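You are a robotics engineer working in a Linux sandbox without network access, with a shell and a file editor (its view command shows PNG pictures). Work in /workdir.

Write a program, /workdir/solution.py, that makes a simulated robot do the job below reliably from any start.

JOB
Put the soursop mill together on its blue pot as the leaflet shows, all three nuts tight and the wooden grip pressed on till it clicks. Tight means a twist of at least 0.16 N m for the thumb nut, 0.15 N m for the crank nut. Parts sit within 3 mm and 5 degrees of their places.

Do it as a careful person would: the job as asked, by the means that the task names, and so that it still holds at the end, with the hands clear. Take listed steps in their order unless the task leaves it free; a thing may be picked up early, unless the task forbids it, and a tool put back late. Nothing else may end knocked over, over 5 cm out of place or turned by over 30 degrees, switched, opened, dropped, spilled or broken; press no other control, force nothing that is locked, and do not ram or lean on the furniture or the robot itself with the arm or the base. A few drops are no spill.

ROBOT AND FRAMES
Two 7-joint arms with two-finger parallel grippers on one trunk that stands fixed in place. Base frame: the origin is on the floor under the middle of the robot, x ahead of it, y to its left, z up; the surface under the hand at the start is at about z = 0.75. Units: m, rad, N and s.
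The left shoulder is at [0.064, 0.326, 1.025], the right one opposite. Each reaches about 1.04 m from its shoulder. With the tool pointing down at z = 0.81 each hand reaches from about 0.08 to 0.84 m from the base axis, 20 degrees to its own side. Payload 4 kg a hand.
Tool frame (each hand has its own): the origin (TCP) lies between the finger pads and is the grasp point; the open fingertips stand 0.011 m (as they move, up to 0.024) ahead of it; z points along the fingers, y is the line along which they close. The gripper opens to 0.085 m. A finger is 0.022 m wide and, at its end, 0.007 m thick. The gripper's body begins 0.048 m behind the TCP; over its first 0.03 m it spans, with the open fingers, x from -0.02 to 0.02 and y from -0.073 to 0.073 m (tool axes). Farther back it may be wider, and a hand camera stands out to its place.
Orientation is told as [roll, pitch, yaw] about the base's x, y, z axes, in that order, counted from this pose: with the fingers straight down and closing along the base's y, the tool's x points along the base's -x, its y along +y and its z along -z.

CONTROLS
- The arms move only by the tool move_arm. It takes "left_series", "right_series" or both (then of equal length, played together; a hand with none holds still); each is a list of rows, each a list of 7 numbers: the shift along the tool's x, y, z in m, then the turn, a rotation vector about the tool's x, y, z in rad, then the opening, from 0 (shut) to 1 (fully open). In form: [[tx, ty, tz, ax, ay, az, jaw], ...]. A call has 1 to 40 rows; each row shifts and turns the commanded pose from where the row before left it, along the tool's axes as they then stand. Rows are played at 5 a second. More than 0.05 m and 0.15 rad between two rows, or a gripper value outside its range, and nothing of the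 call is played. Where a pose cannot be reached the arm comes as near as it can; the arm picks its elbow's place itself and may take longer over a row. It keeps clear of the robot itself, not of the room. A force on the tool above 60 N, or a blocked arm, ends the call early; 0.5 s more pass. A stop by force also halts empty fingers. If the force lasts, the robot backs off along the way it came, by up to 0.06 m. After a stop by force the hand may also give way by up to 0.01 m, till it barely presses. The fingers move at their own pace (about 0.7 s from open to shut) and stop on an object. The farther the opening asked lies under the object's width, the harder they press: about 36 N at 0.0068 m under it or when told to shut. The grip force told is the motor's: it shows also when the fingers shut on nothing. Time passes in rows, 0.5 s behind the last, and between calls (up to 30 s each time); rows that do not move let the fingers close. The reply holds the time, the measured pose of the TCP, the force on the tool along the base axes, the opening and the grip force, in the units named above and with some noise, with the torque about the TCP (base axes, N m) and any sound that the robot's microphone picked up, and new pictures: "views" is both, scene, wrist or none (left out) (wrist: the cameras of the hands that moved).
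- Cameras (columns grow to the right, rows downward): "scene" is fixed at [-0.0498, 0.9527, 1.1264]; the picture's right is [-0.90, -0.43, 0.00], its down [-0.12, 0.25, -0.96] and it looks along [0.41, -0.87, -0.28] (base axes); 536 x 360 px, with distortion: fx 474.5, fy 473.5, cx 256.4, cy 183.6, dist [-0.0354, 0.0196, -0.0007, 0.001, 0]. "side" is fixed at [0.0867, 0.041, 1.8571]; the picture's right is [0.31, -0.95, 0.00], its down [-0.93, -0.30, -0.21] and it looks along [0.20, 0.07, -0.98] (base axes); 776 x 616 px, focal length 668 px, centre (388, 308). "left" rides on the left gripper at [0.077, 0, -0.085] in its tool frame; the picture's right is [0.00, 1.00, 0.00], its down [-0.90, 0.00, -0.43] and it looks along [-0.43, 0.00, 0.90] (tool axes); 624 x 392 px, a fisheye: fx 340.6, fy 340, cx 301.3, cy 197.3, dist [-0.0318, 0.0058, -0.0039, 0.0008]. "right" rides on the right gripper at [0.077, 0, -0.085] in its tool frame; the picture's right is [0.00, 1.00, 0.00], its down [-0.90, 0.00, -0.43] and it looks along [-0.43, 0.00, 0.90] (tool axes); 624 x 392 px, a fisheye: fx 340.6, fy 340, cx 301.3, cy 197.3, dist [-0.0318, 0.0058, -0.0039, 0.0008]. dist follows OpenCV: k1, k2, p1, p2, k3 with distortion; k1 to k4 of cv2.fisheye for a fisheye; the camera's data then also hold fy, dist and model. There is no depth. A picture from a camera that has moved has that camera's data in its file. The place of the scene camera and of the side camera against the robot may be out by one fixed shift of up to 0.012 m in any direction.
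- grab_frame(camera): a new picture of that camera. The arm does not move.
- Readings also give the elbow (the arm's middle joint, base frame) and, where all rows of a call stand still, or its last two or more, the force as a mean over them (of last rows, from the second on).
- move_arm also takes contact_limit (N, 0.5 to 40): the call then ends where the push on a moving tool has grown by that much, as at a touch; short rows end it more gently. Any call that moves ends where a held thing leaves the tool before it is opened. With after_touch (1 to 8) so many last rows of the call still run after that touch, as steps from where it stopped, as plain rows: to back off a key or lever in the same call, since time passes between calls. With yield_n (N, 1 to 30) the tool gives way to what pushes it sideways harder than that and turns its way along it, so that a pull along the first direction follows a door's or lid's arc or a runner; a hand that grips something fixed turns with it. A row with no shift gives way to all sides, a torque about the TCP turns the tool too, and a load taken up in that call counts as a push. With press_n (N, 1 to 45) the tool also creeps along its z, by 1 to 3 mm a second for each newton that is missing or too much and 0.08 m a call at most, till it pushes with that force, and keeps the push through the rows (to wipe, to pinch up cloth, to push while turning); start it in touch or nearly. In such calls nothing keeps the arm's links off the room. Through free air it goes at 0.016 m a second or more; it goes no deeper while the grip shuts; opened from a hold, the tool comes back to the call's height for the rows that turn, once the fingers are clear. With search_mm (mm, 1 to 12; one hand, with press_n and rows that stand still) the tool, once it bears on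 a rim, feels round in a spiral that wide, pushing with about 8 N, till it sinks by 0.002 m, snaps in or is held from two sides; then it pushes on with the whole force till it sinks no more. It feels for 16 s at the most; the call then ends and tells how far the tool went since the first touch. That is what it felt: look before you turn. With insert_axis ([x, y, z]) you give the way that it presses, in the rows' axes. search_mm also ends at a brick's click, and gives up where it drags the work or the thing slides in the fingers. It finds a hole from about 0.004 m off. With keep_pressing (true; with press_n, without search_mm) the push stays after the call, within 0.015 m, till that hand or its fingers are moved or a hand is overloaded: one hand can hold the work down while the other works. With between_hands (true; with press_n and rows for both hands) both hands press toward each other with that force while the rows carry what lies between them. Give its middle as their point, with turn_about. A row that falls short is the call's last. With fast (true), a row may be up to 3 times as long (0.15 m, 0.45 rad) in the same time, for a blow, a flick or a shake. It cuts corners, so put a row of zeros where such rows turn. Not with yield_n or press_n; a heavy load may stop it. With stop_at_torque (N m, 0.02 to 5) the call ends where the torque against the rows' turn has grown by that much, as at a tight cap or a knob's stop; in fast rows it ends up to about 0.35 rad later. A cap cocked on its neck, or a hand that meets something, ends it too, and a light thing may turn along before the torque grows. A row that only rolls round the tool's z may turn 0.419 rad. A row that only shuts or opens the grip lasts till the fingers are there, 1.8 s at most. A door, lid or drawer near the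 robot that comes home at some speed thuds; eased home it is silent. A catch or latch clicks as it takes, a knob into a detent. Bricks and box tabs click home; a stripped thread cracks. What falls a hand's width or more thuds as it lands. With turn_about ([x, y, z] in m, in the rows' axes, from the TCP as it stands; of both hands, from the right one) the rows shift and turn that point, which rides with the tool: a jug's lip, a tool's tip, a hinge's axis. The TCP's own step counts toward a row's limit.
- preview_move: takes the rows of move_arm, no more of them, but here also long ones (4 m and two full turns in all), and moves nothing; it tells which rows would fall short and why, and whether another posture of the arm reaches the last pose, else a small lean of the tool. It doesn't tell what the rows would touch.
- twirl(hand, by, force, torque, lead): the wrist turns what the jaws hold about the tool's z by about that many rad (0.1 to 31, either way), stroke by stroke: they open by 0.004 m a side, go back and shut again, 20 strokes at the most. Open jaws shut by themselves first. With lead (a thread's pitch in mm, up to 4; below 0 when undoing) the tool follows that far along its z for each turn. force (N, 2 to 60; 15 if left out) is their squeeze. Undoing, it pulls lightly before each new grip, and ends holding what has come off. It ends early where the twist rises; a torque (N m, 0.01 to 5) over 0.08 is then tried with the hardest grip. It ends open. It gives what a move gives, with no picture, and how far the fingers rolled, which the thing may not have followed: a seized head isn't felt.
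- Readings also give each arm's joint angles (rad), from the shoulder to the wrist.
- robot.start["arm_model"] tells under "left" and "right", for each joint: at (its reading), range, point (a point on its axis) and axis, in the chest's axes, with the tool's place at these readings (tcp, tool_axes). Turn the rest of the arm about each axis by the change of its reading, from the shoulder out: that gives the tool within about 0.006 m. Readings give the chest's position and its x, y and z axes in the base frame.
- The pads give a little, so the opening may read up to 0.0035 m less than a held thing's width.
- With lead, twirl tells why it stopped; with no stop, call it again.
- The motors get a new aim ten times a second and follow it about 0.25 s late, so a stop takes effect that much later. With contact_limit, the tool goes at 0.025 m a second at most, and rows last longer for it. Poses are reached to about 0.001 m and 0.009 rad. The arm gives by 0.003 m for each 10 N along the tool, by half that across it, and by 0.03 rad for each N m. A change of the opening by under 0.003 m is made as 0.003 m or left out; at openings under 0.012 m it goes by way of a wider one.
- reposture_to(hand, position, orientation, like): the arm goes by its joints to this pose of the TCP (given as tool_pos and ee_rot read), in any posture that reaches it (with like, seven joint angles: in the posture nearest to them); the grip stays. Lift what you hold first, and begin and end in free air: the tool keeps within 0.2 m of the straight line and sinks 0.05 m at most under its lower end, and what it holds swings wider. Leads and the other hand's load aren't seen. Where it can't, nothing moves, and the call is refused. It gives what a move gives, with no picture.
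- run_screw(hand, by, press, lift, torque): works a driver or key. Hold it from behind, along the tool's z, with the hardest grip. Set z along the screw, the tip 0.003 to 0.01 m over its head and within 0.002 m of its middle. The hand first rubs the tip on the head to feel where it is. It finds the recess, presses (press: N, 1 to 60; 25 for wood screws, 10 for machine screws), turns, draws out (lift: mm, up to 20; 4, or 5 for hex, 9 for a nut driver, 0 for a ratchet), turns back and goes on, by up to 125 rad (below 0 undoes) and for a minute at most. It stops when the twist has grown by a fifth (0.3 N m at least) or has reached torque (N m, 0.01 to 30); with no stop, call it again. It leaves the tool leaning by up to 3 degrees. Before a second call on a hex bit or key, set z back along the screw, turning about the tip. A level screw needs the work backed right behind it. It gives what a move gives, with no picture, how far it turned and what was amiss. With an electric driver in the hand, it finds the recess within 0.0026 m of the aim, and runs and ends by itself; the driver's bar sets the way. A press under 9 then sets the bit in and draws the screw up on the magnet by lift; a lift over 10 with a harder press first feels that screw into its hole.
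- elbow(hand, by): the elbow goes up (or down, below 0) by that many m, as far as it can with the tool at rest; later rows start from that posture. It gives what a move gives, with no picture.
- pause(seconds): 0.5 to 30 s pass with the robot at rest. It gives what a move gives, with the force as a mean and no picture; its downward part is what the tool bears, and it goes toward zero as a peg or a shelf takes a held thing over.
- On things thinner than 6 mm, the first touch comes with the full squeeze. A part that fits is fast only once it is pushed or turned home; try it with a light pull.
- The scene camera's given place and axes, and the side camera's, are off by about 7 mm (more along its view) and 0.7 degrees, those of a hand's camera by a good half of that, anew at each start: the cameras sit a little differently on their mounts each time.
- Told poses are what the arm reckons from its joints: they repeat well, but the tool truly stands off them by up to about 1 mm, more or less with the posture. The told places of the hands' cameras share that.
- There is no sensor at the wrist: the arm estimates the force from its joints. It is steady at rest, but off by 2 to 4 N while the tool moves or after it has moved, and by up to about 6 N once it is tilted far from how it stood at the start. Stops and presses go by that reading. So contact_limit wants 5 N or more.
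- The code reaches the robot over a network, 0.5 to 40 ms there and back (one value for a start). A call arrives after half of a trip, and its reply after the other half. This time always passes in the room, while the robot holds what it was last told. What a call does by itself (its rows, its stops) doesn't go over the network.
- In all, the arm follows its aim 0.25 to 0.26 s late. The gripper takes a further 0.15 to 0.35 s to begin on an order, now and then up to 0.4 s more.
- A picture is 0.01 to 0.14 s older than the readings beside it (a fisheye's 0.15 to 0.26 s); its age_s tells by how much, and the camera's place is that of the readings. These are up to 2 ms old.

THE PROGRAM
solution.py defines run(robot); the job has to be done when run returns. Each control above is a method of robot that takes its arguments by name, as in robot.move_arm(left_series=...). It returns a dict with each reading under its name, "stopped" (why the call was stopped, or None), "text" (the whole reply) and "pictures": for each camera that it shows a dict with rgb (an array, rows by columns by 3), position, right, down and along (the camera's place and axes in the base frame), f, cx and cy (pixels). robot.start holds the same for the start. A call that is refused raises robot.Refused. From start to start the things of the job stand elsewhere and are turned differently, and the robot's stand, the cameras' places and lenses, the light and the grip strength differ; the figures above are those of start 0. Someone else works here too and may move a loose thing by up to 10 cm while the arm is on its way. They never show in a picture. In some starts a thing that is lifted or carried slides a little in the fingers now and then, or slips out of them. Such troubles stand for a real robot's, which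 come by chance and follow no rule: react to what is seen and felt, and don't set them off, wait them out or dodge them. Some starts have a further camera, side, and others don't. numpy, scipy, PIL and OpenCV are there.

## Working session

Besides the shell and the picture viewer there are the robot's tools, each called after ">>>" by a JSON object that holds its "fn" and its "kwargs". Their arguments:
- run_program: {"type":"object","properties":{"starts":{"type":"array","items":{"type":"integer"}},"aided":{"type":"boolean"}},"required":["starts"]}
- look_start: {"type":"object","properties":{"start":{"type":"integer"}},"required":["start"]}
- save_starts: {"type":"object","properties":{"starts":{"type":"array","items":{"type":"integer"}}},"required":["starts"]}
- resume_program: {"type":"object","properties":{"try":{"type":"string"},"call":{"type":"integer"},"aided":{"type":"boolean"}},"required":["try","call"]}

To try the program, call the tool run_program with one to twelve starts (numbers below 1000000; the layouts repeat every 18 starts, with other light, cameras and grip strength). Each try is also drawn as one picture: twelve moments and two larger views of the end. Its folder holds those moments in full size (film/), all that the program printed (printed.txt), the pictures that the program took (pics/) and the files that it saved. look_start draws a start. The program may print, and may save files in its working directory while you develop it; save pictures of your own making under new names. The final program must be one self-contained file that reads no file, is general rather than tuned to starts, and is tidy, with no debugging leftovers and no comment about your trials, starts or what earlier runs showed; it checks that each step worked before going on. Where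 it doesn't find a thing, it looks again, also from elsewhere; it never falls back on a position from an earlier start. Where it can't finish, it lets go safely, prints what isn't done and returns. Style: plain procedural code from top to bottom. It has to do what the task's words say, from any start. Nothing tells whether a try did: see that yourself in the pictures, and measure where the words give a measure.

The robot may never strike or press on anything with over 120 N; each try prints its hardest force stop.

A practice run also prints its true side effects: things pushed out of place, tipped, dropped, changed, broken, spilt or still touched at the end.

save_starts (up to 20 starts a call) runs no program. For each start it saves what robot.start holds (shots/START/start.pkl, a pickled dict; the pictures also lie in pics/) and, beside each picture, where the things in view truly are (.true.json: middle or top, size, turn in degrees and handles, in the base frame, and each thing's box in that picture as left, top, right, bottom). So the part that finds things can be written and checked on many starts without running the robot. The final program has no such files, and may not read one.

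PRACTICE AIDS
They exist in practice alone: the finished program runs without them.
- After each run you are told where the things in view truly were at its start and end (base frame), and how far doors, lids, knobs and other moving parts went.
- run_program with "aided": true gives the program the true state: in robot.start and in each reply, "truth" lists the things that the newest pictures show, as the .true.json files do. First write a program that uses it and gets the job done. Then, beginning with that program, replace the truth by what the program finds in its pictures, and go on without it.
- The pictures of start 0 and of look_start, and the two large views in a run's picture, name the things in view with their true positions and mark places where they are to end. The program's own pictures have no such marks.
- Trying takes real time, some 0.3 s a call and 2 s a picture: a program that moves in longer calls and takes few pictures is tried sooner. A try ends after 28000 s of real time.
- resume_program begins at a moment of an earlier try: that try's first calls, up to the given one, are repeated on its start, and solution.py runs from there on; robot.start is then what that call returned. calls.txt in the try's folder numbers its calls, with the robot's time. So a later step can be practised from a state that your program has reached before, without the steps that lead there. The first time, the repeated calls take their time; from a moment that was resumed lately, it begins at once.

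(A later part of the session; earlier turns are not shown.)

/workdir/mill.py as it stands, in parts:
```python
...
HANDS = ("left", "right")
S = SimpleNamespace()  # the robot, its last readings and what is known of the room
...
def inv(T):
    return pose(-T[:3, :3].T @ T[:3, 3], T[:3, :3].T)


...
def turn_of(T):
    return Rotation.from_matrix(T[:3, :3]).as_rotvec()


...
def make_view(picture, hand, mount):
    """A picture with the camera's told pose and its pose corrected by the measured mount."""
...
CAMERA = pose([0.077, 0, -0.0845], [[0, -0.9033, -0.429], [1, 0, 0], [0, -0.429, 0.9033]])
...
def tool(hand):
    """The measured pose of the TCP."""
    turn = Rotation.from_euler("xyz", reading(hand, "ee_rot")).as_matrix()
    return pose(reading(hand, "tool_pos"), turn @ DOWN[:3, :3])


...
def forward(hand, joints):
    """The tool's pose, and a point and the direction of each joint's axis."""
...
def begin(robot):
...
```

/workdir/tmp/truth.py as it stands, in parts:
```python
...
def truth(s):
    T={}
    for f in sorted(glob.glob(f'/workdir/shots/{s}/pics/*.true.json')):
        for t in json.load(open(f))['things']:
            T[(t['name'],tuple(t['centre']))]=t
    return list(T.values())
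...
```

```bash
cd /workdir && cat tmp/geo.py && cat tmp/g5.py tmp/g6.py && cat tmp/truth.py tmp/show.py tmp/mont.py tmp/crop.py; ls tmp runs runs/006_start13
```

```text
# dev: joint fit of geometry parameters, pose and mount
import sys,pickle; sys.path.insert(0,'/workdir')
from mill import *
np.set_printoptions(precision=3,suppress=True,linewidth=200)
def overlay(view,items,half=None,size=500,centre=None):
    pts=[]
    for part,T in items:
        i,w=contour(part,T,view,600); pts.append(project(view,apply(T,part.points[i])))
    allp=np.vstack(pts); c=(allp.min(0)+allp.max(0))/2 if centre is None else centre
    half=half or np.ptp(allp,axis=0).max()*0.6+4
    s=size/(2*half); A=np.array([[-s,0,size/2+s*c[0]],[0,-s,size/2+s*c[1]]])
    im=cv2.warpAffine(np.clip(255*(view.rgb/255)**0.8,0,255).astype(np.uint8)[:,:,::-1].copy(),A,(size,size),flags=cv2.INTER_CUBIC)
    for k,p in enumerate(pts):
        for q in p@A[:,:2].T+A[:,2]: cv2.circle(im,(int(q[0]*16),int(q[1]*16)),12,[(0,255,0),(255,0,255),(255,255,0)][k%3],-1,cv2.LINE_AA,4)
    return im
def sheet(ims,cols,out='/workdir/tmp/m.png'):
    ims=list(ims)
    while len(ims)%cols: ims.append(ims[0]*0)
    cv2.imwrite(out,np.vstack([np.hstack(ims[i:i+cols]) for i in range(0,len(ims),cols)]))
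def tri_uv(part,i): pass
def geofit(make,g,T,views,free=(),mounts=None,prior=(.01,.01,.01,.2,.2,.2),spreads=(4,3,2,1.5,1,1,.8,.8),perview=0,fitmount=False,verbose=True):
    g=dict(g); T=T.copy(); free=list(free); nv=len(views); D=[np.eye(4) for v in views]; M=np.eye(4); T0=T.copy(); acc=np.zeros((nv,6))
    base=[v.pose.copy() for v in views]
    for sp in spreads:
        part=make(**g); dparts=[]
        for k in free:
            for e in (1e-3,-1e-3,1e-4):
                dp=make(**{**g,k:g[k]+e})
                if len(dp.points)==len(part.points): break
            dparts.append((dp.points-part.points)/e)
        n=12+len(free)+6*nv; H=np.zeros((n,n)); b=np.zeros(n); c=apply(T,part.middle); rs=[]
        for vi,v in enumerate(views):
            v.pose=base[vi]@M@D[vi]
            i,w=contour(part,T,v,500); P=apply(T,part.points[i])
            o,w,J=edge_equations(v,P,part.tangents[i]@T[:3,:3].T,w,sp,c)
            A=np.zeros((len(o),n)); A[:,:6]=J
            Rc=v.pose[:3,:3]; Jc=-np.c_[J[:,:3]@Rc,np.cross(P-v.pose[:3,3],J[:,:3])@Rc]
            if fitmount: A[:,6:12]=Jc
            for k,dp in enumerate(dparts): A[:,12+k]=(J[:,:3]*(dp[i]@T[:3,:3].T)).sum(1)
            s=12+len(free)+6*vi
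            if perview: A[:,s:s+6]=Jc
            w=w*400; H+=A.T@(A*w[:,None]); b+=A.T@(w*o); rs.append((np.sqrt((w*o*o).sum()/w.sum()),w.sum()/400))
        pv=np.array([1e-3]*3+[1.5e-3]*3)*max(perview,1e-3)
        pr=np.r_[1/np.array(prior)**2,[1e4]*3+[1e3]*3,[1.]*len(free),np.tile(1/pv**2,nv)]
        b[12+len(free):]-=(acc/pv**2).ravel()
        d=np.linalg.solve(H+np.diag(pr),b)
        T=shifted(turned(T,d[3:6],c),d[:3]); M=M@pose(d[6:9],d[9:12])
        for k,name in enumerate(free): g[name]+=d[12+k]
        acc+=d[12+len(free):].reshape(nv,6); D=[pose(a[:3],a[3:]) for a in acc]
    for vi,v in enumerate(views): v.pose=base[vi]@M@D[vi]
    if verbose:
        print('pos',T[:3,3]*1000,'tilt',np.degrees(tilt(T)).round(2),'yaw',np.degrees(azimuth(T[:3,0])).round(2),{k:round(float(g[k]),2) for k in free})
        print(' rms/score',np.array(rs).T.round(2).tolist())
        if fitmount: print(' mount',M[:3,3]*1000,np.degrees(turn_of(M)))
    return g,T,M,acc
import json,glob
def loadpic(f):
    p=json.load(open(f[:-4]+'.json')); p['rgb']=cv2.imread(f)[:,:,::-1].copy(); return p
MOUNT_TOLD=pose([0.077,0,-0.085],Rotation.from_matrix(np.array([[0,1,0],[-0.9033,0,-0.429],[-0.429,0,0.9033]]).T).as_matrix())
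def mask_open(v):
    v.usable[:]=1; v.usable[238:,:205]=0; v.usable[238:,410:]=0; v.usable[375:]=0; return v
from geo import *
import inspect
P=pickle.load(open('/workdir/runs/005_start0/pics.pkl','rb'))
M=pickle.load(open('mounts0.pkl','rb'))
def views(ids): return [mask_open(make_view(P[i],P[i]['hand'],M[P[i]['hand']])) for i in ids]
def disc(r,z,x=0,sides=24): return lathe([(r,z+0.02),(0,z+0.02)],x=x,sides=sides)
def hopper(ro=81.3,ri=78.3,zr=65.7,l1=51.7,l0=43.6,zl=6,fr=84,fz=18,ex=102,ew=11.4,ez=65.6,sx=89.6,sr=2.9,sz=82.6,zc=14):
    sk=[lathe([(l0,zl-3),(l1+3,zl-3),(l1+3,fz-2),(fr,fz-2),(fr,fz),(l1+5,fz),(ro,zr),(ri,zr),(l1,zc),(l1,zl),(l0,zl),(l0,zl-3)],sides=96)]
    for s in (1,-1):
        a,b=sorted((s*ro,s*ex)); sk+=[box(a,b,-ew,ew,ez-3,ez),lathe([(sr,ez),(sr,sz-1),(sr-1,sz),(0,sz)],x=s*sx,sides=16)]
    return shape(*sk)
def sieve(r=51,t=4,ri=47,b=8,h=20,bi=5.5,hi=3.7,hz=18):
    return shape(lathe([(0,0),(r,0),(r,t),(b,t)],sides=64),lathe([(b,t),(b,h),(bi,h),(hi,hz),(hi,10),(0,10)]))
def paddle(a0,a1,r0,r1,z0,z1,t):
    a=np.radians(np.linspace(a0,a1,13)); z=np.linspace(z0,z1,13)
    return loft([np.c_[r*np.cos(a),r*np.sin(a),z+dz] for r,dz in((r0,0),(r1,0),(r1,t),(r0,t),(r0,0))],closed=False)
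def rotor(a0=0,a1=110,r1=47.5,z0=0,z1=24,cr=10,c0=17,c1=27,sr=5,s1=81,q=3.5,q1=92,tr=3,top=103,qa=0,pr=3,p0=3):
    sq=[(q*2**.5*np.cos(a),q*2**.5*np.sin(a)) for a in np.radians(qa+45+np.arange(4)*90)]
    return shape(paddle(a0,a1,9,r1,z0,z1,2),paddle(a0+180,a1+180,9,r1,z0,z1,2),
      lathe([(0,p0),(pr,p0),(pr,c0),(cr,c0),(cr,c1),(sr,c1),(sr,s1),(0,s1)],sides=24),prism(sq,s1,q1),lathe([(tr,q1),(tr,top-1),(tr-1,top),(0,top)],sides=16))
def bush(r=11.2,ri=5.7,h=9): return shape(lathe([(ri,0),(r,0),(r,h),(ri,h),(ri,0)]))
def spring(r=8.6,ri=6.6,h=21.5): return shape(lathe([(ri,0),(r,0),(r,h),(ri,h),(ri,0)]))
def nut(r=12.5,ri=3.5,z=5,h=16,s=7): return shape(lathe([(0,0),(s,0),(s,z),(r,z),(r,h),(ri,h),(ri,h-4),(0,h-4)]))
def cnut(r=15,d=2.5,z=6,z2=13.5,r2=13.5,z3=17,h=18,s=7): return shape(lathe([(0,0),(s,0),(s,z),(r,z,d),(r,z2,d),(r2,z3,d),(0,h)],sides=48,lobes=6))
def grip(r=10.5,z1=21,r1=13.2,z2=32,r2=13.3,z3=37,r3=9,z4=41,h=42,ri=3.8): return shape(lathe([(0,5),(ri,5),(ri,0),(r-1,0),(r,1),(r,z1),(r1,z2),(r2,z3),(r3,z4),(0,h)]))
def crank(w=10.5,x0=-11,x1=67,c=5,t=9,px=55,pr=4,h=30,q=3.7):
    o=arc(x1-w,0,w,-90,90,13)+arc(x0+c,w-c,c,90,180,5)+arc(x0+c,c-w,c,180,270,5)
    return shape(prism(o,0,t),box(-q,q,-q,q,t,t+.02),lathe([(pr,t),(pr,h-1.5),(pr-1.5,h),(0,h)],x=px,sides=20))
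def bar(L=103,w=12,t=6,r=6,x=90,e=4): return shape(box(-L,L,-w,w,0,t),disc(r,t),disc(e,t,x),disc(e,t,-x))
def dflt(f): return {k:v.default for k,v in inspect.signature(f).parameters.items()}
FLAT=(.01,.01,1e-6,1e-5,1e-5,.1); SP=(3,3,2,2,1.5,1.5,1,1,1,.8,.8)
def mid(part,c,R): T=pose((0,0,0),R); return shifted(T,np.array(c)-apply(T,part.middle))
def go(f,ids,T,show,free=None,prior=FLAT,V=None,size=375,first=(8,6,5,4,3)):
    g=dflt(f); V=V or views(ids); print(f.__name__)
    _,T,_,_=geofit(f,g,T,V,[],prior=prior,spreads=first,verbose=False)
    g,T,_,_=geofit(f,g,T,V,list(g) if free is None else free,prior=prior,spreads=SP,perview=0.3)
    return [overlay(V[i],[(f(**g),T)],size=size) for i in show]
rz=lambda d:[0,0,np.radians(d)]
if __name__=='__main__':
    ims=[]
    ims+=go(hopper,range(15,25),pose([.4942,.4424,.758],rz(-98.6)),[7],first=(1,))
    ims+=go(sieve,range(25,30),pose([.292,.277,.758]),[3])
    ims+=go(nut,range(30,31),pose([.463,.287,.758]),[],free=['r','ri'])
    ims+=go(nut,range(32,35),pose([.454,.292,.758]),[2],free=['r','ri','h','z'])
    ims+=go(bar,range(59,64),pose([.306,-.209,.768],rz(-90)),[3])
    ims+=go(spring,range(64,70),pose([.558,-.181,.758]),[4])
    ims+=go(bush,range(70,75),pose([.425,-.328,.758]),[3])
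    ims+=go(crank,range(75,80),mid(crank(),[.422,-.274,.773],rz(82)),[0,3])
    sheet(ims,4)
from g5 import *
import itertools
def score(part,T,V,sp=1.2):
    s=0
    for v in V:
        i,w=contour(part,T,v,150); o,w2,J=edge_equations(v,apply(T,part.points[i]),part.tangents[i]@T[:3,:3].T,w,sp,T[:3,3]); s+=w2.sum()/w.sum()
    return s/len(V)
def best(f,c,tilts,V,spins=(0,),azs=range(0,360,30),g=None):
    part=f(**(g or dflt(f))); R=[]
    for t,a,s in itertools.product(tilts,azs,spins):
        T=mid(part,c,Rotation.from_euler('ZYZ',[a,t,s-a],degrees=True).as_matrix()); R.append((score(part,T,V,4),T))
    R.sort(key=lambda x:-x[0]); out=[]
    for _,T in R[:5]:
        _,T,_,_=geofit(f,g or dflt(f),T,V,[],spreads=(6,5,4,3,2),verbose=False); out.append((score(part,T,V),T))
    return max(out,key=lambda x:x[0])[1]
FREE=(.01,.01,.01,.2,.2,.2)
if __name__=='__main__':
    ims=[]
    P2=pickle.load(open('/workdir/runs/006_start13/pics.pkl','rb')); M2=pickle.load(open('mounts13.pkl','rb'))
    V=[]
    for i in (21,22,23,24):
        p=P2[i]; v=make_view(p,p['hand'],M2[p['hand']]); v.pose=P2[22]['tool']['right']@inv(p['tool']['right'])@v.pose; V.append(v)
    c=apply(P2[22]['tool']['right'],[0,0,0.024+0.815-0.8095])
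    T=best(rotor,c,[0],V,range(0,180,10),[0])
    g=dflt(rotor); g,T,_,_=geofit(rotor,g,T,V,['a1','r1','z1','cr','c0','c1','sr','pr','p0'],spreads=(6,5,4,4,3,3,2,2,1.5,1,1),perview=1.5)
    ims+=[overlay(v,[(rotor(**g),T)],size=375) for v in V[1:]]
    V=views(range(49,59)); T=best(rotor,[.551,-.277,.808],[15],V[:10:3],range(0,180,15),g=g)
    g,T,_,_=geofit(rotor,g,T,V,[k for k in g if k not in('a0','z0','pr','p0','c0')],spreads=(4,4,3,3,2,2,1.5,1,1,1),perview=.3)
    ims+=[overlay(V[i],[(rotor(**g),T)],size=375) for i in(6,)]
    V=views(range(80,86)); T=best(cnut,[.318,-.064,.762],[42],V,(0,20,40)); ims+=go(cnut,0,T,[3,4],prior=FREE,V=V,first=(2,),free=['r','d','z','z2','r2','z3','s'])
    V=views(range(86,92)); T=best(grip,[.524,-.142,.771],[85],V); ims+=go(grip,0,T,[1,3],prior=FREE,V=V,first=(2,))
    sheet(ims,4)
import json,glob,sys
def truth(s):
    T={}
    for f in sorted(glob.glob(f'/workdir/shots/{s}/pics/*.true.json')):
        for t in json.load(open(f))['things']:
            T[(t['name'],tuple(t['centre']))]=t
    return list(T.values())
if __name__=='__main__':
    rows={}
    for s in range(18):
        for t in truth(s):
            rows.setdefault(t['name'],[]).append((s,t))
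    for n,l in rows.items():
        print(n)
        for s,t in l:
            print('  ',s,t['centre'],t['size'],'yaw',t['yaw'],'tilt',t['tilt'],t['foot_top_z'],{k:v for k,v in t.items() if k not in('name','centre','size','yaw','tilt','foot_top_z','box')} or '')
import pickle,numpy as np,cv2,sys
P=pickle.load(open(sys.argv[1],'rb'))
cols=int(sys.argv[2]);o=[]
for a in sys.argv[3:]:
    i,half=map(int,a.split(':')[:2]); dy=int((a+':0').split(':')[2])
    im=cv2.copyMakeBorder(P[i]['rgb'],200,200,200,200,0)[397+dy-half:397+dy+half,501-half:501+half][::-1,::-1,::-1]
    c=cv2.resize(im,(1500//cols,1500//cols),interpolation=cv2.INTER_CUBIC);cv2.putText(c,str(i),(3,14),0,0.5,(0,255,0),1);o.append(c)
while len(o)%cols:o.append(o[0]*0)
cv2.imwrite('tmp/m.png',np.vstack([np.hstack(o[i:i+cols]) for i in range(0,len(o),cols)]))
import sys,cv2,numpy as np
def mont(files,out,cols=3,scale=1.0,rot=False):
    ims=[cv2.imread(f) for f in files]
    if rot: ims=[i[::-1,::-1] for i in ims]
    h=max(i.shape[0] for i in ims);w=max(i.shape[1] for i in ims)
    o=[]
    for f,i in zip(files,ims):
        c=np.zeros((h,w,3),np.uint8);c[:i.shape[0],:i.shape[1]]=i
        c=cv2.resize(c,None,fx=scale,fy=scale,interpolation=cv2.INTER_CUBIC if scale>1 else cv2.INTER_AREA)
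        cv2.putText(c,f.split('/')[-1][:-4],(3,14),0,0.5,(0,255,0),1);o.append(c)
    while len(o)%cols:o.append(o[0]*0)
    cv2.imwrite(out,np.vstack([np.hstack(o[i:i+cols]) for i in range(0,len(o),cols)]))
if __name__=='__main__':
    mont(sys.argv[5:],sys.argv[1],int(sys.argv[2]),float(sys.argv[3]),int(sys.argv[4]))
import sys,cv2,numpy as np
out,cols,half,scale=sys.argv[1],int(sys.argv[2]),int(sys.argv[3]),float(sys.argv[4])
o=[]
for f in sys.argv[5:]:
    i=cv2.imread(f)[197-half:197+half,301-half:301+half][::-1,::-1]
    c=cv2.resize(i,None,fx=scale,fy=scale,interpolation=cv2.INTER_CUBIC)
    cv2.putText(c,f.split('/')[-1][:-4],(3,14),0,0.5,(0,255,0),1);o.append(c)
while len(o)%cols:o.append(o[0]*0)
cv2.imwrite(out,np.vstack([np.hstack(o[i:i+cols]) for i in range(0,len(o),cols)]))
runs:
002_start0
003_start0
004_start0
005_start0
006_start13

runs/006_start13:
calls.txt
film
film.png
pics
pics.pkl
printed.txt
solution.py

tmp:
a.py
crop.py
g1.py
g2.py
g3.py
g4.py
g5.py
g6.py
geo.py
m.png
m2.png
m3.png
mont.py
mounts0.pkl
mounts13.pkl
sheet.py
sheet0.png
sheet1.png
sheet2.png
show.py
truth.py
w1.py
```

View /workdir/start0/pics/000_side.png

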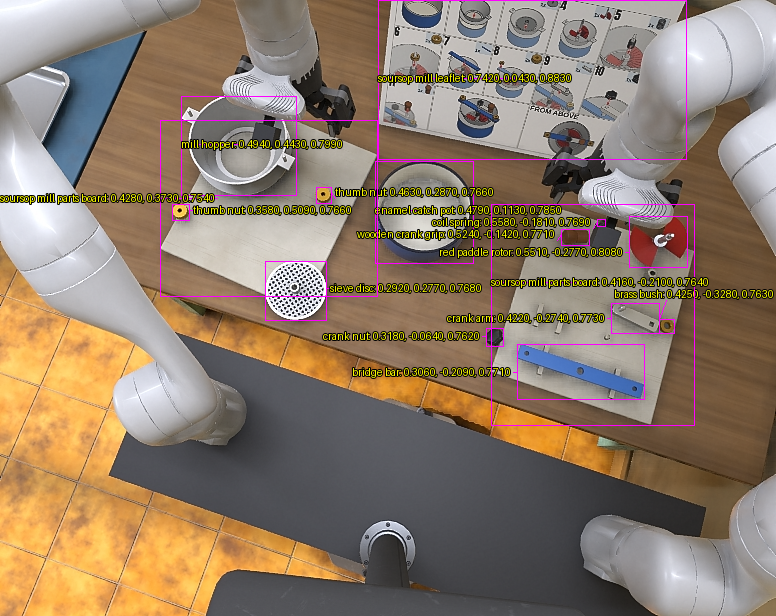

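```bash
cd /workdir && ls runs/002_start0/pics | head -80; cat runs/006_start13/printed.txt | tail -60; cat runs/006_start13/calls.txt | tail -20
```

```text
000_left.json
000_left.png
000_right.json
000_right.png
000_scene.json
000_scene.png
000_side.json
000_side.png
003_left.json
003_left.png
007_left.json
007_left.png
010_left.json
010_left.png
014_left.json
014_left.png
017_left.json
017_left.png
021_left.json
021_left.png
026_right.json
026_right.png
029_right.json
029_right.png
033_right.json
033_right.png
036_right.json
036_right.png
039_right.json
039_right.png
043_right.json
043_right.png
0 pot left [ 77.302   0.5   -84.429] [-0.122 -0.853  1.578]
1 pot left [ 76.628   0.289 -84.254] [-0.432 -3.409 -0.298]
2 pot left [ 76.794  -0.184 -84.4  ] [ 0.946 -0.705  0.765]
3 pot left [ 76.397  -0.598 -84.363] [ 0.055 -0.728  0.932]
4 pot left [ 77.181   0.696 -83.983] [-1.525 -1.054  0.28 ]
5 pot right [ 76.957  -0.054 -84.77 ] [-1.582 -2.079  0.432]
6 pot right [ 76.925   0.385 -84.713] [ 0.202 -2.605  0.791]
7 pot right [ 76.78    0.086 -84.9  ] [-0.233 -1.433 -0.461]
8 pot right [ 76.866   0.432 -85.015] [ 0.142 -0.607  1.113]
9 pot right [ 77.117  -0.639 -84.618] [-1.969 -1.145 -0.875]
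10 nut before left [ 76.23    0.406 -84.054] [-0.883 -2.782  1.22 ]
nut pick err [-0.6    0.1    0.458]
width 0.0 28.8
11 nut held left [ 76.356   0.443 -84.471] [ 0.222 -1.116 -0.005]
force [-2.1 -0.3 -1.4]
12 nut side right [ 76.814  -0.178 -84.746] [ 0.459 -0.9    1.393]
13 nut side right [ 76.798   0.033 -84.658] [-0.113 -1.481  1.013]
14 nut side right [ 76.698   0.134 -84.667] [-0.167 -1.481  1.058]
15 sieve before left [ 76.131   0.378 -84.254] [ 1.232 -1.979  0.998]
sieve pick err [-0.3    0.6    0.109]
width 0.016 35.4
16 sieve held left [ 76.262   0.354 -84.605] [-0.492 -1.885  1.015]
force [ 0.   0.3 -1. ]
17 sieve side right [ 76.772  -0.219 -84.561] [ 0.003 -1.352  0.925]
18 sieve side right [ 76.907  -0.342 -84.558] [-0.968 -1.94   1.123]
19 sieve side right [ 76.818  -0.173 -84.668] [ 0.816 -1.942  1.163]
20 rotor before right [ 77.199   0.477 -84.8  ] [ 0.587 -2.682  0.516]
rotor pick err [ 0.8  -0.1  -0.65]
width 0.01 35.5
21 rotor held right [ 77.1     0.177 -84.8  ] [ 0.303 -2.325  0.614]
force [ 0.4 -1.9  0.6]
22 rotor side left [ 76.935  -0.365 -84.445] [ 1.042 -1.746 -0.653]
23 rotor side left [ 77.449  -0.384 -84.259] [ 2.091 -0.299 -1.134]
24 rotor side left [ 77.542  -0.641 -84.279] [-0.899 -1.303 -1.249]
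25 bush before right [ 76.855   0.085 -84.67 ] [-0.502 -2.015  0.433]
bush pick err [ 0.6    0.    -0.324]
width 0.0224 36.0
26 bush held right [ 76.874  -0.241 -84.348] [-1.226 -2.461 -0.311]
force [-1.  -1.7  2.1]
TROUBLE bush no clear way for the left hand to [ 0.46  -0.166  1.04 ]
207 312.4 s pause
208 313.1 s move_arm
209 314.1 s pause
210 315.9 s move_arm
211 318.2 s move_arm
212 319.2 s pause
213 320.2 s pause
214 320.3 s grab_frame
215 321.6 s move_arm
216 322.7 s pause
217 323.5 s move_arm
218 324.5 s pause
219 325.3 s move_arm
220 326.3 s pause
221 327.3 s move_arm
222 328.4 s pause
223 329.4 s move_arm
224 330.4 s pause
225 331.4 s move_arm
226 332.4 s pause
```

```bash
cd /workdir && python3 tmp/mont.py tmp/m.png 2 1.3 1 runs/002_start0/pics/029_right.png runs/002_start0/pics/033_right.png runs/002_start0/pics/036_right.png runs/002_start0/pics/039_right.png; python3 tmp/mont.py tmp/m2.png 2 1.3 1 runs/002_start0/pics/007_left.png runs/002_start0/pics/010_left.png runs/002_start0/pics/017_left.png runs/002_start0/pics/021_left.png
```

```text
(no output)
```

View /workdir/tmp/m.png

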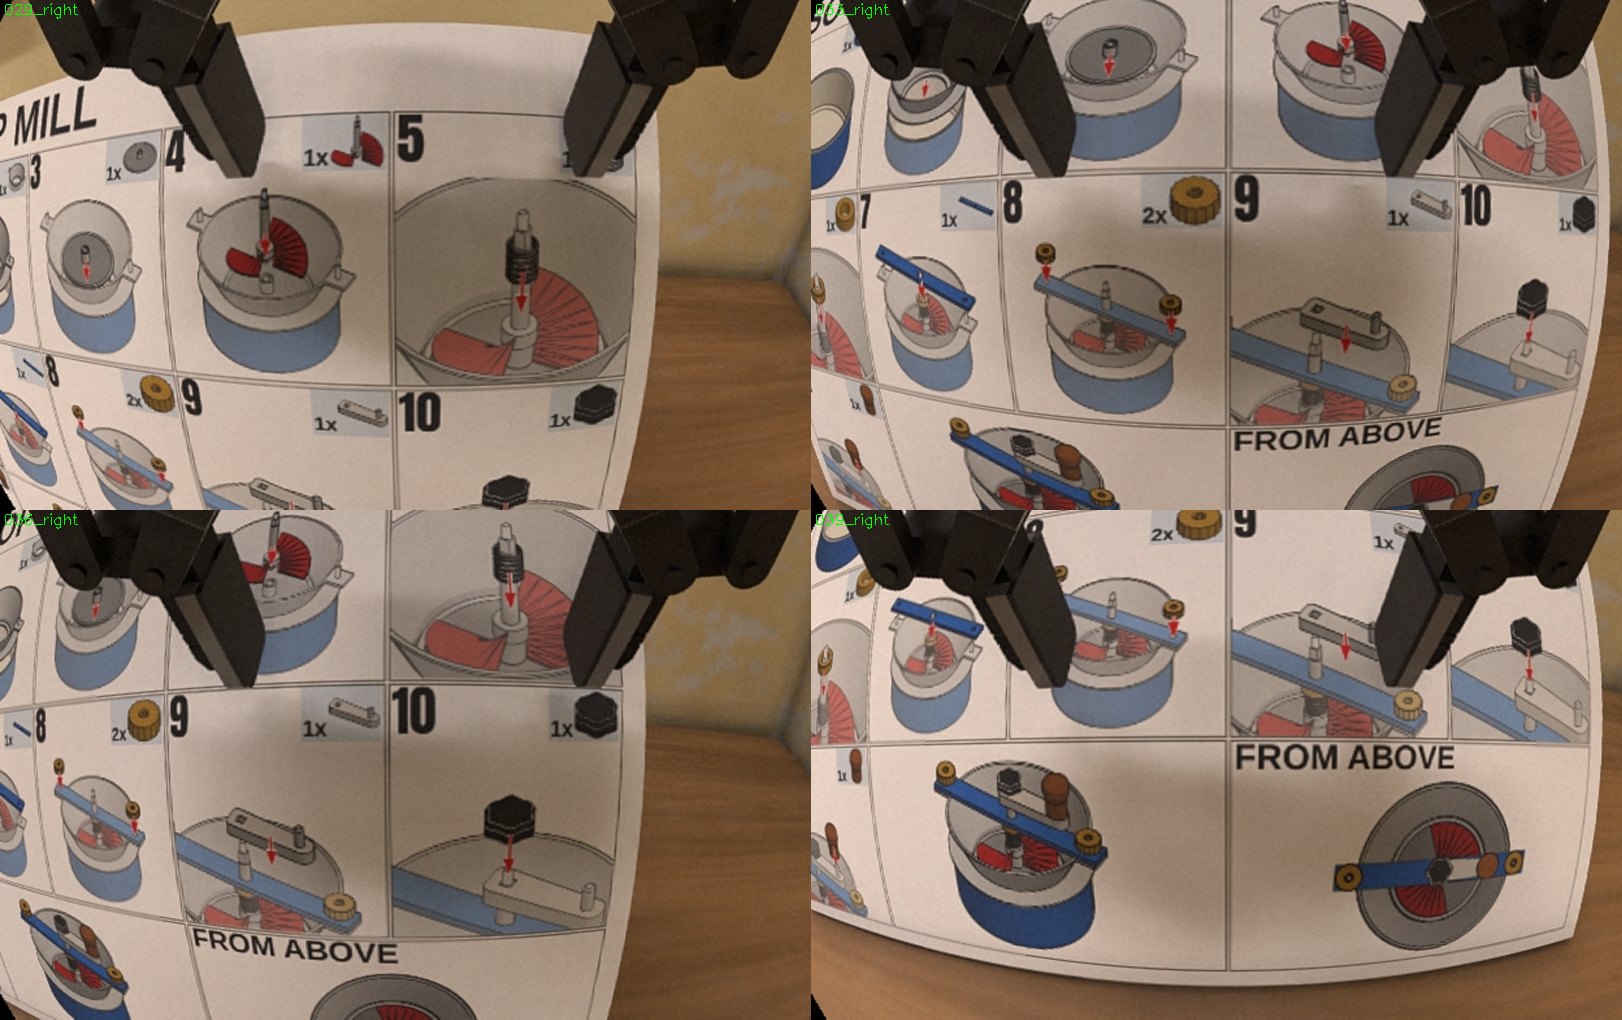

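View /workdir/tmp/m2.png

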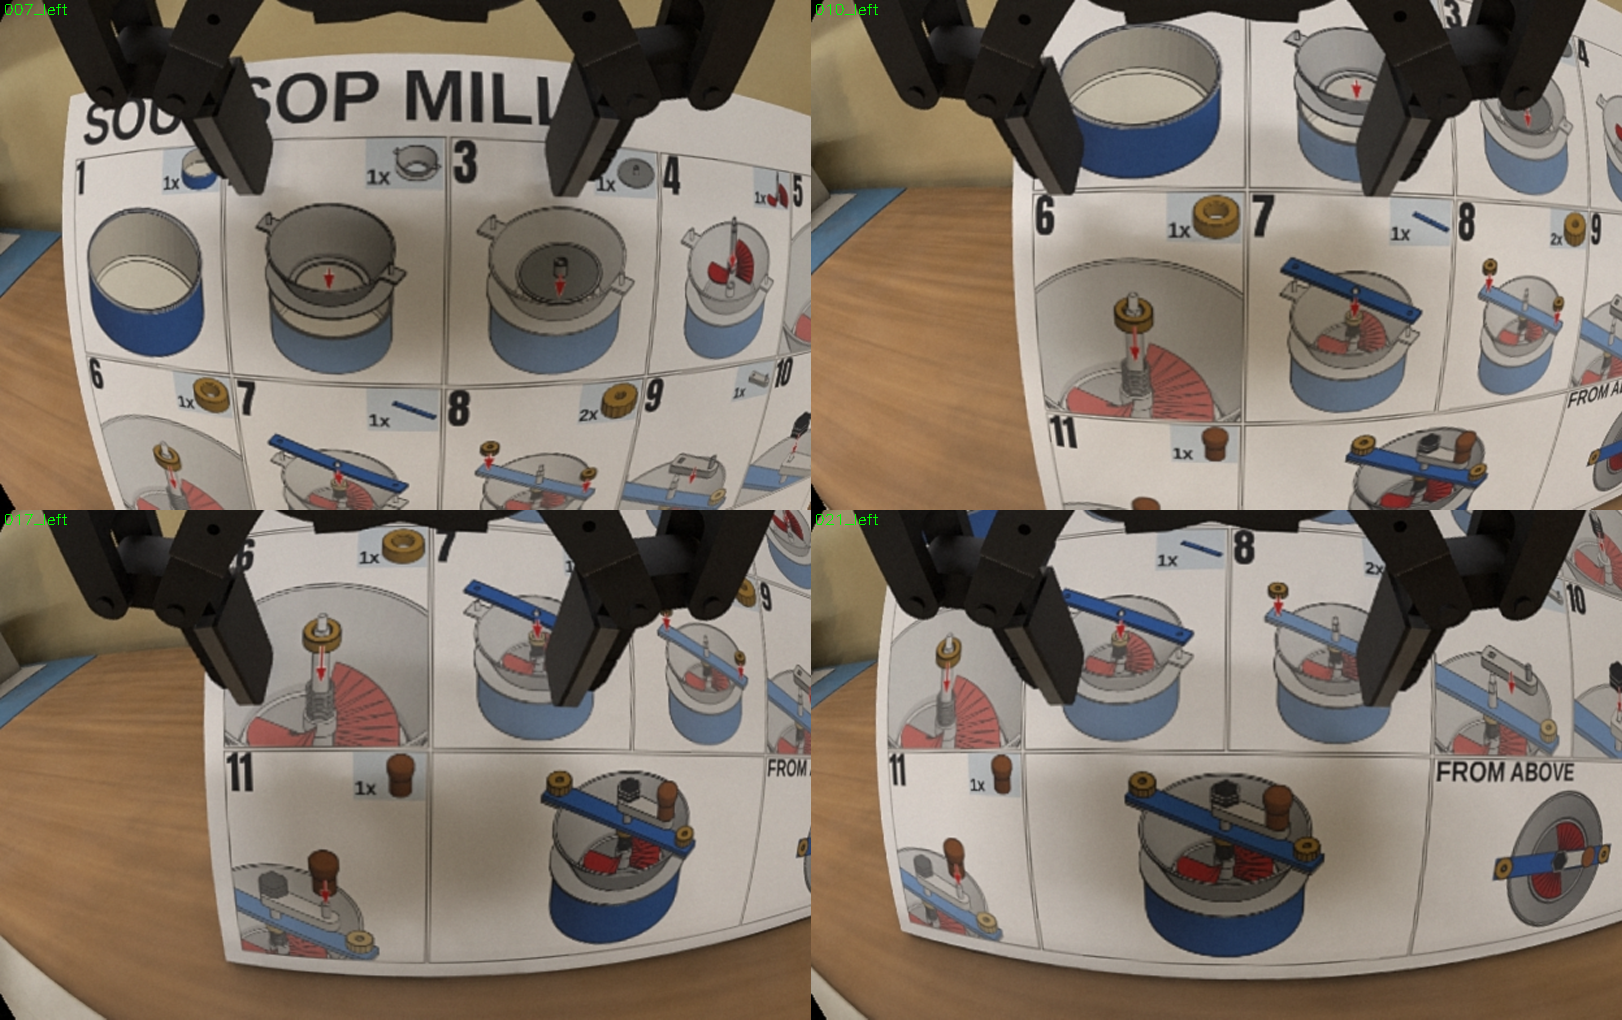

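```bash
cd /workdir && cat > tmp/a.py <<'E'
import sys,pickle; sys.path.insert(0,'/workdir')
from mill import *
np.set_printoptions(precision=2,suppress=True,linewidth=200)
for s in range(18):
    st=pickle.load(open(f'shots/{s}/start.pkl','rb'))
    begin(SimpleNamespace(start=st))
    o=[]
    for h in HANDS:
        v=make_view(st['pictures'][h],h,np.eye(4)); X=inv(tool(h))@v.told; o+=[X[:3,3]*1000,turn_of(X@inv(CAMERA))*1000]
    print(s,*o,np.array(st['chest position']),st['pictures']['left']['f'])
print(S.arms['left']['range'].T, S.arms['right']['range'].T)
print(forward('left',S.arms['left']['at'])[1], forward('right',S.arms['right']['at'])[1])
print([k for k in st]); print(st['text'][:1500] if 'text' in st else '')
sys.path.insert(0,'tmp')
from truth import truth
for s in range(18):
    t={x['name']:x for x in truth(s)}
    p=np.array(t['enamel catch pot']['centre']); print(s,p,[round(float(np.hypot(p[0]-.064,p[1]-sg*.326)),3) for sg in (1,-1)])
for t in truth(13): print({k:v for k,v in t.items() if k!='box'})
E
python3 tmp/a.py; cat tmp/g4.py | head -40
```

```text
0 [ 76.9  -0.7 -84. ] [ 1.09 -0.    0.3 ] [ 76.6   0.2 -84.9] [ 1.38 -0.54  0.41] [-0.    0.    1.02] 340.6
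1 [ 77.1   0.8 -84.4] [-0.59 -0.4  -0.4 ] [ 76.83  -0.1  -84.95] [-0.74  1.15 -0.44] [0.   0.   1.02] 340.6
2 [ 77.6    0.06 -84.3 ] [ 0.37 -1.65  1.08] [ 76.8  -0.1 -84.5] [-0.37 -2.55  0.76] [ 0.   -0.    1.02] 340.6
3 [ 77.53   0.22 -84.06] [-1.12 -2.43 -2.08] [ 77.2   -0.25 -84.7 ] [-1.3  -3.13 -1.82] [0.   0.   1.02] 340.6
4 [ 77.4    0.55 -84.1 ] [-1.08 -1.66  0.5 ] [ 76.8   -0.55 -84.8 ] [-1.2  -1.79 -0.32] [-0.    0.    1.02] 340.6
5 [ 76.3    0.35 -84.1 ] [ 1.78 -1.21  0.19] [ 76.6    0.37 -83.9 ] [ 2.42 -1.43 -0.22] [0.   0.   1.02] 340.6
6 [ 77.93  -0.14 -84.06] [-1.26 -0.9   1.88] [ 76.5  -0.1 -84.1] [-1.14 -1.43  1.59] [-0.    0.    1.02] 340.6
7 [ 77.7   -0.14 -84.  ] [ 1.18 -1.86  1.21] [ 76.43  -0.22 -84.85] [ 0.43 -0.42  0.37] [-0.    0.    1.02] 340.6
8 [ 76.23  -0.13 -83.95] [ 0.71 -0.86  0.55] [ 76.8  -0.2 -84.9] [ 0.05 -1.66  0.23] [-0.   -0.    1.02] 340.6
9 [ 76.5    0.67 -84.1 ] [-0.61 -2.64  0.88] [ 76.83   0.05 -84.65] [-1.66 -2.43 -0.26] [-0.   -0.    1.02] 340.6
10 [ 76.2    0.28 -84.1 ] [ 0.57 -1.47  1.54] [ 77.03   0.1  -84.45] [ 0.39 -1.98  1.29] [-0.    0.    1.02] 340.6
11 [ 76.5    0.95 -83.7 ] [-0.91 -0.99  1.16] [ 76.93   0.05 -85.05] [-0.64  0.12 -0.1 ] [-0.   -0.    1.02] 340.6
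12 [ 77.4    0.15 -84.3 ] [-0.33 -1.12 -0.03] [ 76.8  -0.1 -84.8] [ 0.3  -1.43 -0.62] [0.   0.   1.02] 340.6
13 [ 77.43  -0.33 -83.96] [ 0.2  -0.19  0.73] [ 76.8    0.07 -84.8 ] [ 1.1  -0.58  0.06] [0.   0.   1.02] 340.6
14 [ 76.3   -0.45 -84.1 ] [ 0.22 -3.13  0.11] [ 76.9   0.  -84.6] [-0.31 -3.35 -0.75] [ 0.   -0.    1.02] 340.6
15 [ 77.2   0.3 -84.2] [-0.1  -1.3  -0.07] [ 77.2  -0.1 -84.9] [-0.85 -1.75 -0.04] [-0.   -0.    1.02] 340.6
16 [ 76.5   -0.08 -84.  ] [ 0.4  -2.01 -0.94] [ 76.83   0.05 -84.75] [ 0.74 -1.76 -1.11] [-0.    0.    1.02] 340.6
17 [ 77.2  -0.8 -83.8] [-0.98  0.31  1.31] [ 76.5   0.  -84.9] [-0.3   0.89  0.88] [-0.   -0.    1.02] 340.6
[[-3.05 -2.2  -3.05  0.03 -3.05 -2.04 -3.05]
 [ 3.05  2.2   3.05  2.53  3.05  2.04  3.05]] [[-3.05 -2.2  -3.05  0.03 -3.05 -2.04 -3.05]
 [ 3.05  2.2   3.05  2.53  3.05  2.04  3.05]]
[[0.06 0.33 0.9 ]
 [0.06 0.34 1.02]
 [0.14 0.36 1.22]
 [0.23 0.37 1.41]
 [0.41 0.26 1.38]
 [0.5  0.21 1.36]
 [0.5  0.21 1.19]] [[ 0.06 -0.33  0.9 ]
 [ 0.06 -0.34  1.02]
 [ 0.16 -0.36  1.21]
 [ 0.26 -0.37  1.39]
 [ 0.42 -0.25  1.37]
 [ 0.51 -0.19  1.35]
 [ 0.51 -0.19  1.19]]
['stopped', 'text', 'clock', 'left_tool_pos', 'left_ee_rot', 'left_wrist_force', 'left_torque', 'left_grip_width', 'left_gripper_force', 'left_joint angles', 'left_elbow', 'right_tool_pos', 'right_ee_rot', 'right_wrist_force', 'right_torque', 'right_grip_width', 'right_gripper_force', 'right_joint angles', 'right_elbow', 'chest position', 'chest axes', 'pictures', 'arm_model']
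clock: 0.0
left_tool_pos: [0.499, 0.2145, 1.0491]
left_ee_rot: [0.0, 0.0, 0.0]
left_wrist_force: [0.0, 0.0, 0.0]
left_torque: [0.0, 0.0, 0.0]
left_grip_width: 0.0853
left_gripper_force: 0.1
left_joint angles: [-0.173, 0.431, -0.663, 1.396, 0.264, 1.405, 2.653]
left_elbow: [0.228, 0.366, 1.409]
right_tool_pos: [0.5096, -0.188, 1.0447]
right_ee_rot: [0.0, 0.0, 0.0]
right_wrist_force: [0.0, 0.0, 0.0]
right_torque: [0.0, 0.0, 0.0]
right_grip_width: 0.0853
right_gripper_force: 0.0
right_joint angles: [-0.176, 0.515, -0.808, 1.34, 0.367, 1.438, 2.527]
right_elbow: [0.2591, -0.3731, 1.3931]
chest position: [-0.0, -0.0, 1.0249]
chest axes: [[1.0, 0.0, 0.0], [0.0, 1.0, 0.0], [0.0, 0.0, 1.0]]
0 [0.48 0.11 0.79] [0.466, 0.604]
1 [0.51 0.05 0.79] [0.527, 0.584]
2 [0.59 0.04 0.79] [0.6, 0.638]
3 [0.5  0.09 0.79] [0.499, 0.6]
4 [0.49 0.03 0.79] [0.518, 0.556]
5 [0.54 0.14 0.79] [0.511, 0.664]
6 [0.53 0.1  0.79] [0.517, 0.631]
7 [ 0.6  -0.03  0.79] [0.648, 0.614]
8 [0.56 0.14 0.79] [0.527, 0.678]
9 [0.38 0.04 0.79] [0.424, 0.484]
10 [0.44 0.06 0.79] [0.462, 0.545]
11 [0.46 0.06 0.79] [0.476, 0.551]
12 [0.4  0.05 0.79] [0.434, 0.5]
13 [0.41 0.13 0.79] [0.391, 0.573]
14 [0.5  0.05 0.79] [0.511, 0.575]
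15 [ 0.57 -0.02  0.79] [0.609, 0.59]
16 [0.59 0.02 0.79] [0.608, 0.626]
17 [0.64 0.04 0.79] [0.644, 0.678]
{'name': 'enamel catch pot', 'centre': [0.405, 0.134, 0.785], 'size': [0.159, 0.159, 0.07], 'yaw': -16.0, 'tilt': 0, 'foot_top_z': [0.75, 0.82]}
{'name': 'mill hopper', 'centre': [0.531, 0.505, 0.799], 'size': [0.206, 0.168, 0.083], 'yaw': 175.0, 'tilt': 0, 'foot_top_z': [0.758, 0.841]}
{'name': 'sieve disc', 'centre': [0.353, 0.37, 0.768], 'size': [0.102, 0.102, 0.02], 'yaw': -87.0, 'tilt': 0, 'foot_top_z': [0.758, 0.778]}
{'name': 'red paddle rotor', 'centre': [0.489, -0.228, 0.809], 'size': [0.093, 0.089, 0.103], 'yaw': 5.0, 'tilt': 0, 'foot_top_z': [0.758, 0.861]}
{'name': 'coil spring', 'centre': [0.465, -0.356, 0.761], 'size': [0.018, 0.017, 0.022], 'yaw': 50.0, 'tilt': 0, 'foot_top_z': [0.75, 0.772]}
{'name': 'brass bush', 'centre': [0.532, -0.101, 0.763], 'size': [0.023, 0.022, 0.009], 'yaw': -175.0, 'tilt': 0, 'foot_top_z': [0.758, 0.767]}
{'name': 'bridge bar', 'centre': [0.321, -0.191, 0.771], 'size': [0.206, 0.024, 0.006], 'yaw': -87.0, 'tilt': 0, 'foot_top_z': [0.768, 0.774]}
{'name': 'crank arm', 'centre': [0.572, -0.046, 0.773], 'size': [0.078, 0.021, 0.03], 'yaw': 63.0, 'tilt': 0, 'foot_top_z': [0.758, 0.788]}
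{'name': 'thumb nut', 'centre': [0.299, 0.456, 0.766], 'size': [0.026, 0.025, 0.016], 'yaw': 77.0, 'tilt': 0, 'foot_top_z': [0.758, 0.774]}
{'name': 'thumb nut', 'centre': [0.376, 0.529, 0.766], 'size': [0.026, 0.025, 0.016], 'yaw': -162.0, 'tilt': 0, 'foot_top_z': [0.758, 0.774]}
{'name': 'crank nut', 'centre': [0.557, -0.148, 0.767], 'size': [0.03, 0.029, 0.018], 'yaw': -178.0, 'tilt': 0, 'foot_top_z': [0.758, 0.776]}
{'name': 'wooden crank grip', 'centre': [0.371, -0.177, 0.771], 'size': [0.027, 0.027, 0.042], 'yaw': -66.0, 'tilt': 85, 'foot_top_z': [0.755, 0.786]}
{'name': 'soursop mill parts board', 'centre': [0.431, -0.185, 0.764], 'size': [0.27, 0.31, 0.029], 'yaw': -87.0, 'tilt': 0, 'foot_top_z': [0.75, 0.779]}
{'name': 'soursop mill parts board', 'centre': [0.446, 0.434, 0.754], 'size': [0.27, 0.31, 0.008], 'yaw': -87.0, 'tilt': 0, 'foot_top_z': [0.75, 0.758]}
{'name': 'soursop mill leaflet', 'centre': [0.72, 0.091, 0.883], 'size': [0.42, 0.193, 0.265], 'yaw': -90.0, 'tilt': 0, 'foot_top_z': [0.75, 1.015]}
from geo import *
import lib2
P=pickle.load(open('/workdir/runs/005_start0/pics.pkl','rb'))
c=np.array([.479,.113,.82]);k=0;E=[]
for i,t in enumerate((5,25,45)):
    yaws=(60,120,180,240,300)
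    for y in (yaws[::-1] if i%2 else yaws):
        R=lib2.rpy2R([0,0,np.radians(y)])@lib2.rv([0,-(np.radians(t)-0.4434),0]); p=c-R@lib2.CR[:,2]*.19-R@lib2.CAM
        v=make_view(P[k],'left',np.eye(4));k+=1
        X=inv(pose(p,R))@v.told; E.append(np.r_[X[:3,3]*1000,turn_of(X@inv(CAMERA))*1000])
print('camera vs command',np.mean(E,0),np.std(E,0))
P=pickle.load(open('/workdir/runs/006_start13/pics.pkl','rb'))
E=[np.r_[(inv(p['tool'][p['hand']])@make_view(p,'',np.eye(4)).told)[:3,3]*1000,turn_of(inv(p['tool'][p['hand']])@make_view(p,'',np.eye(4)).told@inv(CAMERA))*1000] for p in P]
print('camera vs reading',np.mean(E,0),np.std(E,0))
def pot(r=77.2,b=2.35,z=67.7): return shape(lathe(arc(r,z,b,-90,270,17),sides=96))
mounts={}
for mode in ('tool','cam'):
  for h,ids in (('left',range(5)),('right',range(5,10))):
    V=[mask_open(make_view(P[i],h,np.eye(4))) for i in ids]
    if mode=='tool':
        for v,i in zip(V,ids): v.pose=P[i]['tool'][h]@CAMERA
    g,T,M,acc=geofit(pot,{},pose([.405,.134,.75]),V,[],fitmount=True,spreads=(8,8,6,6,4,4,3,3,2,2),prior=(.01,.01,.01,1e-5,1e-5,1e-5),verbose=False)
    g,T,M2,acc=geofit(pot,g,T,V,[],fitmount=True,perview=0.7,prior=(.01,.01,.01,1e-5,1e-5,1e-5),verbose=False)
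    M=M@M2; print(mode,h,T[:3,3]*1000,M[:3,3]*1000,np.degrees(turn_of(M)),acc.std(0)*1000); mounts[h]=M
pickle.dump(mounts,open('mounts13.pkl','wb'))
```

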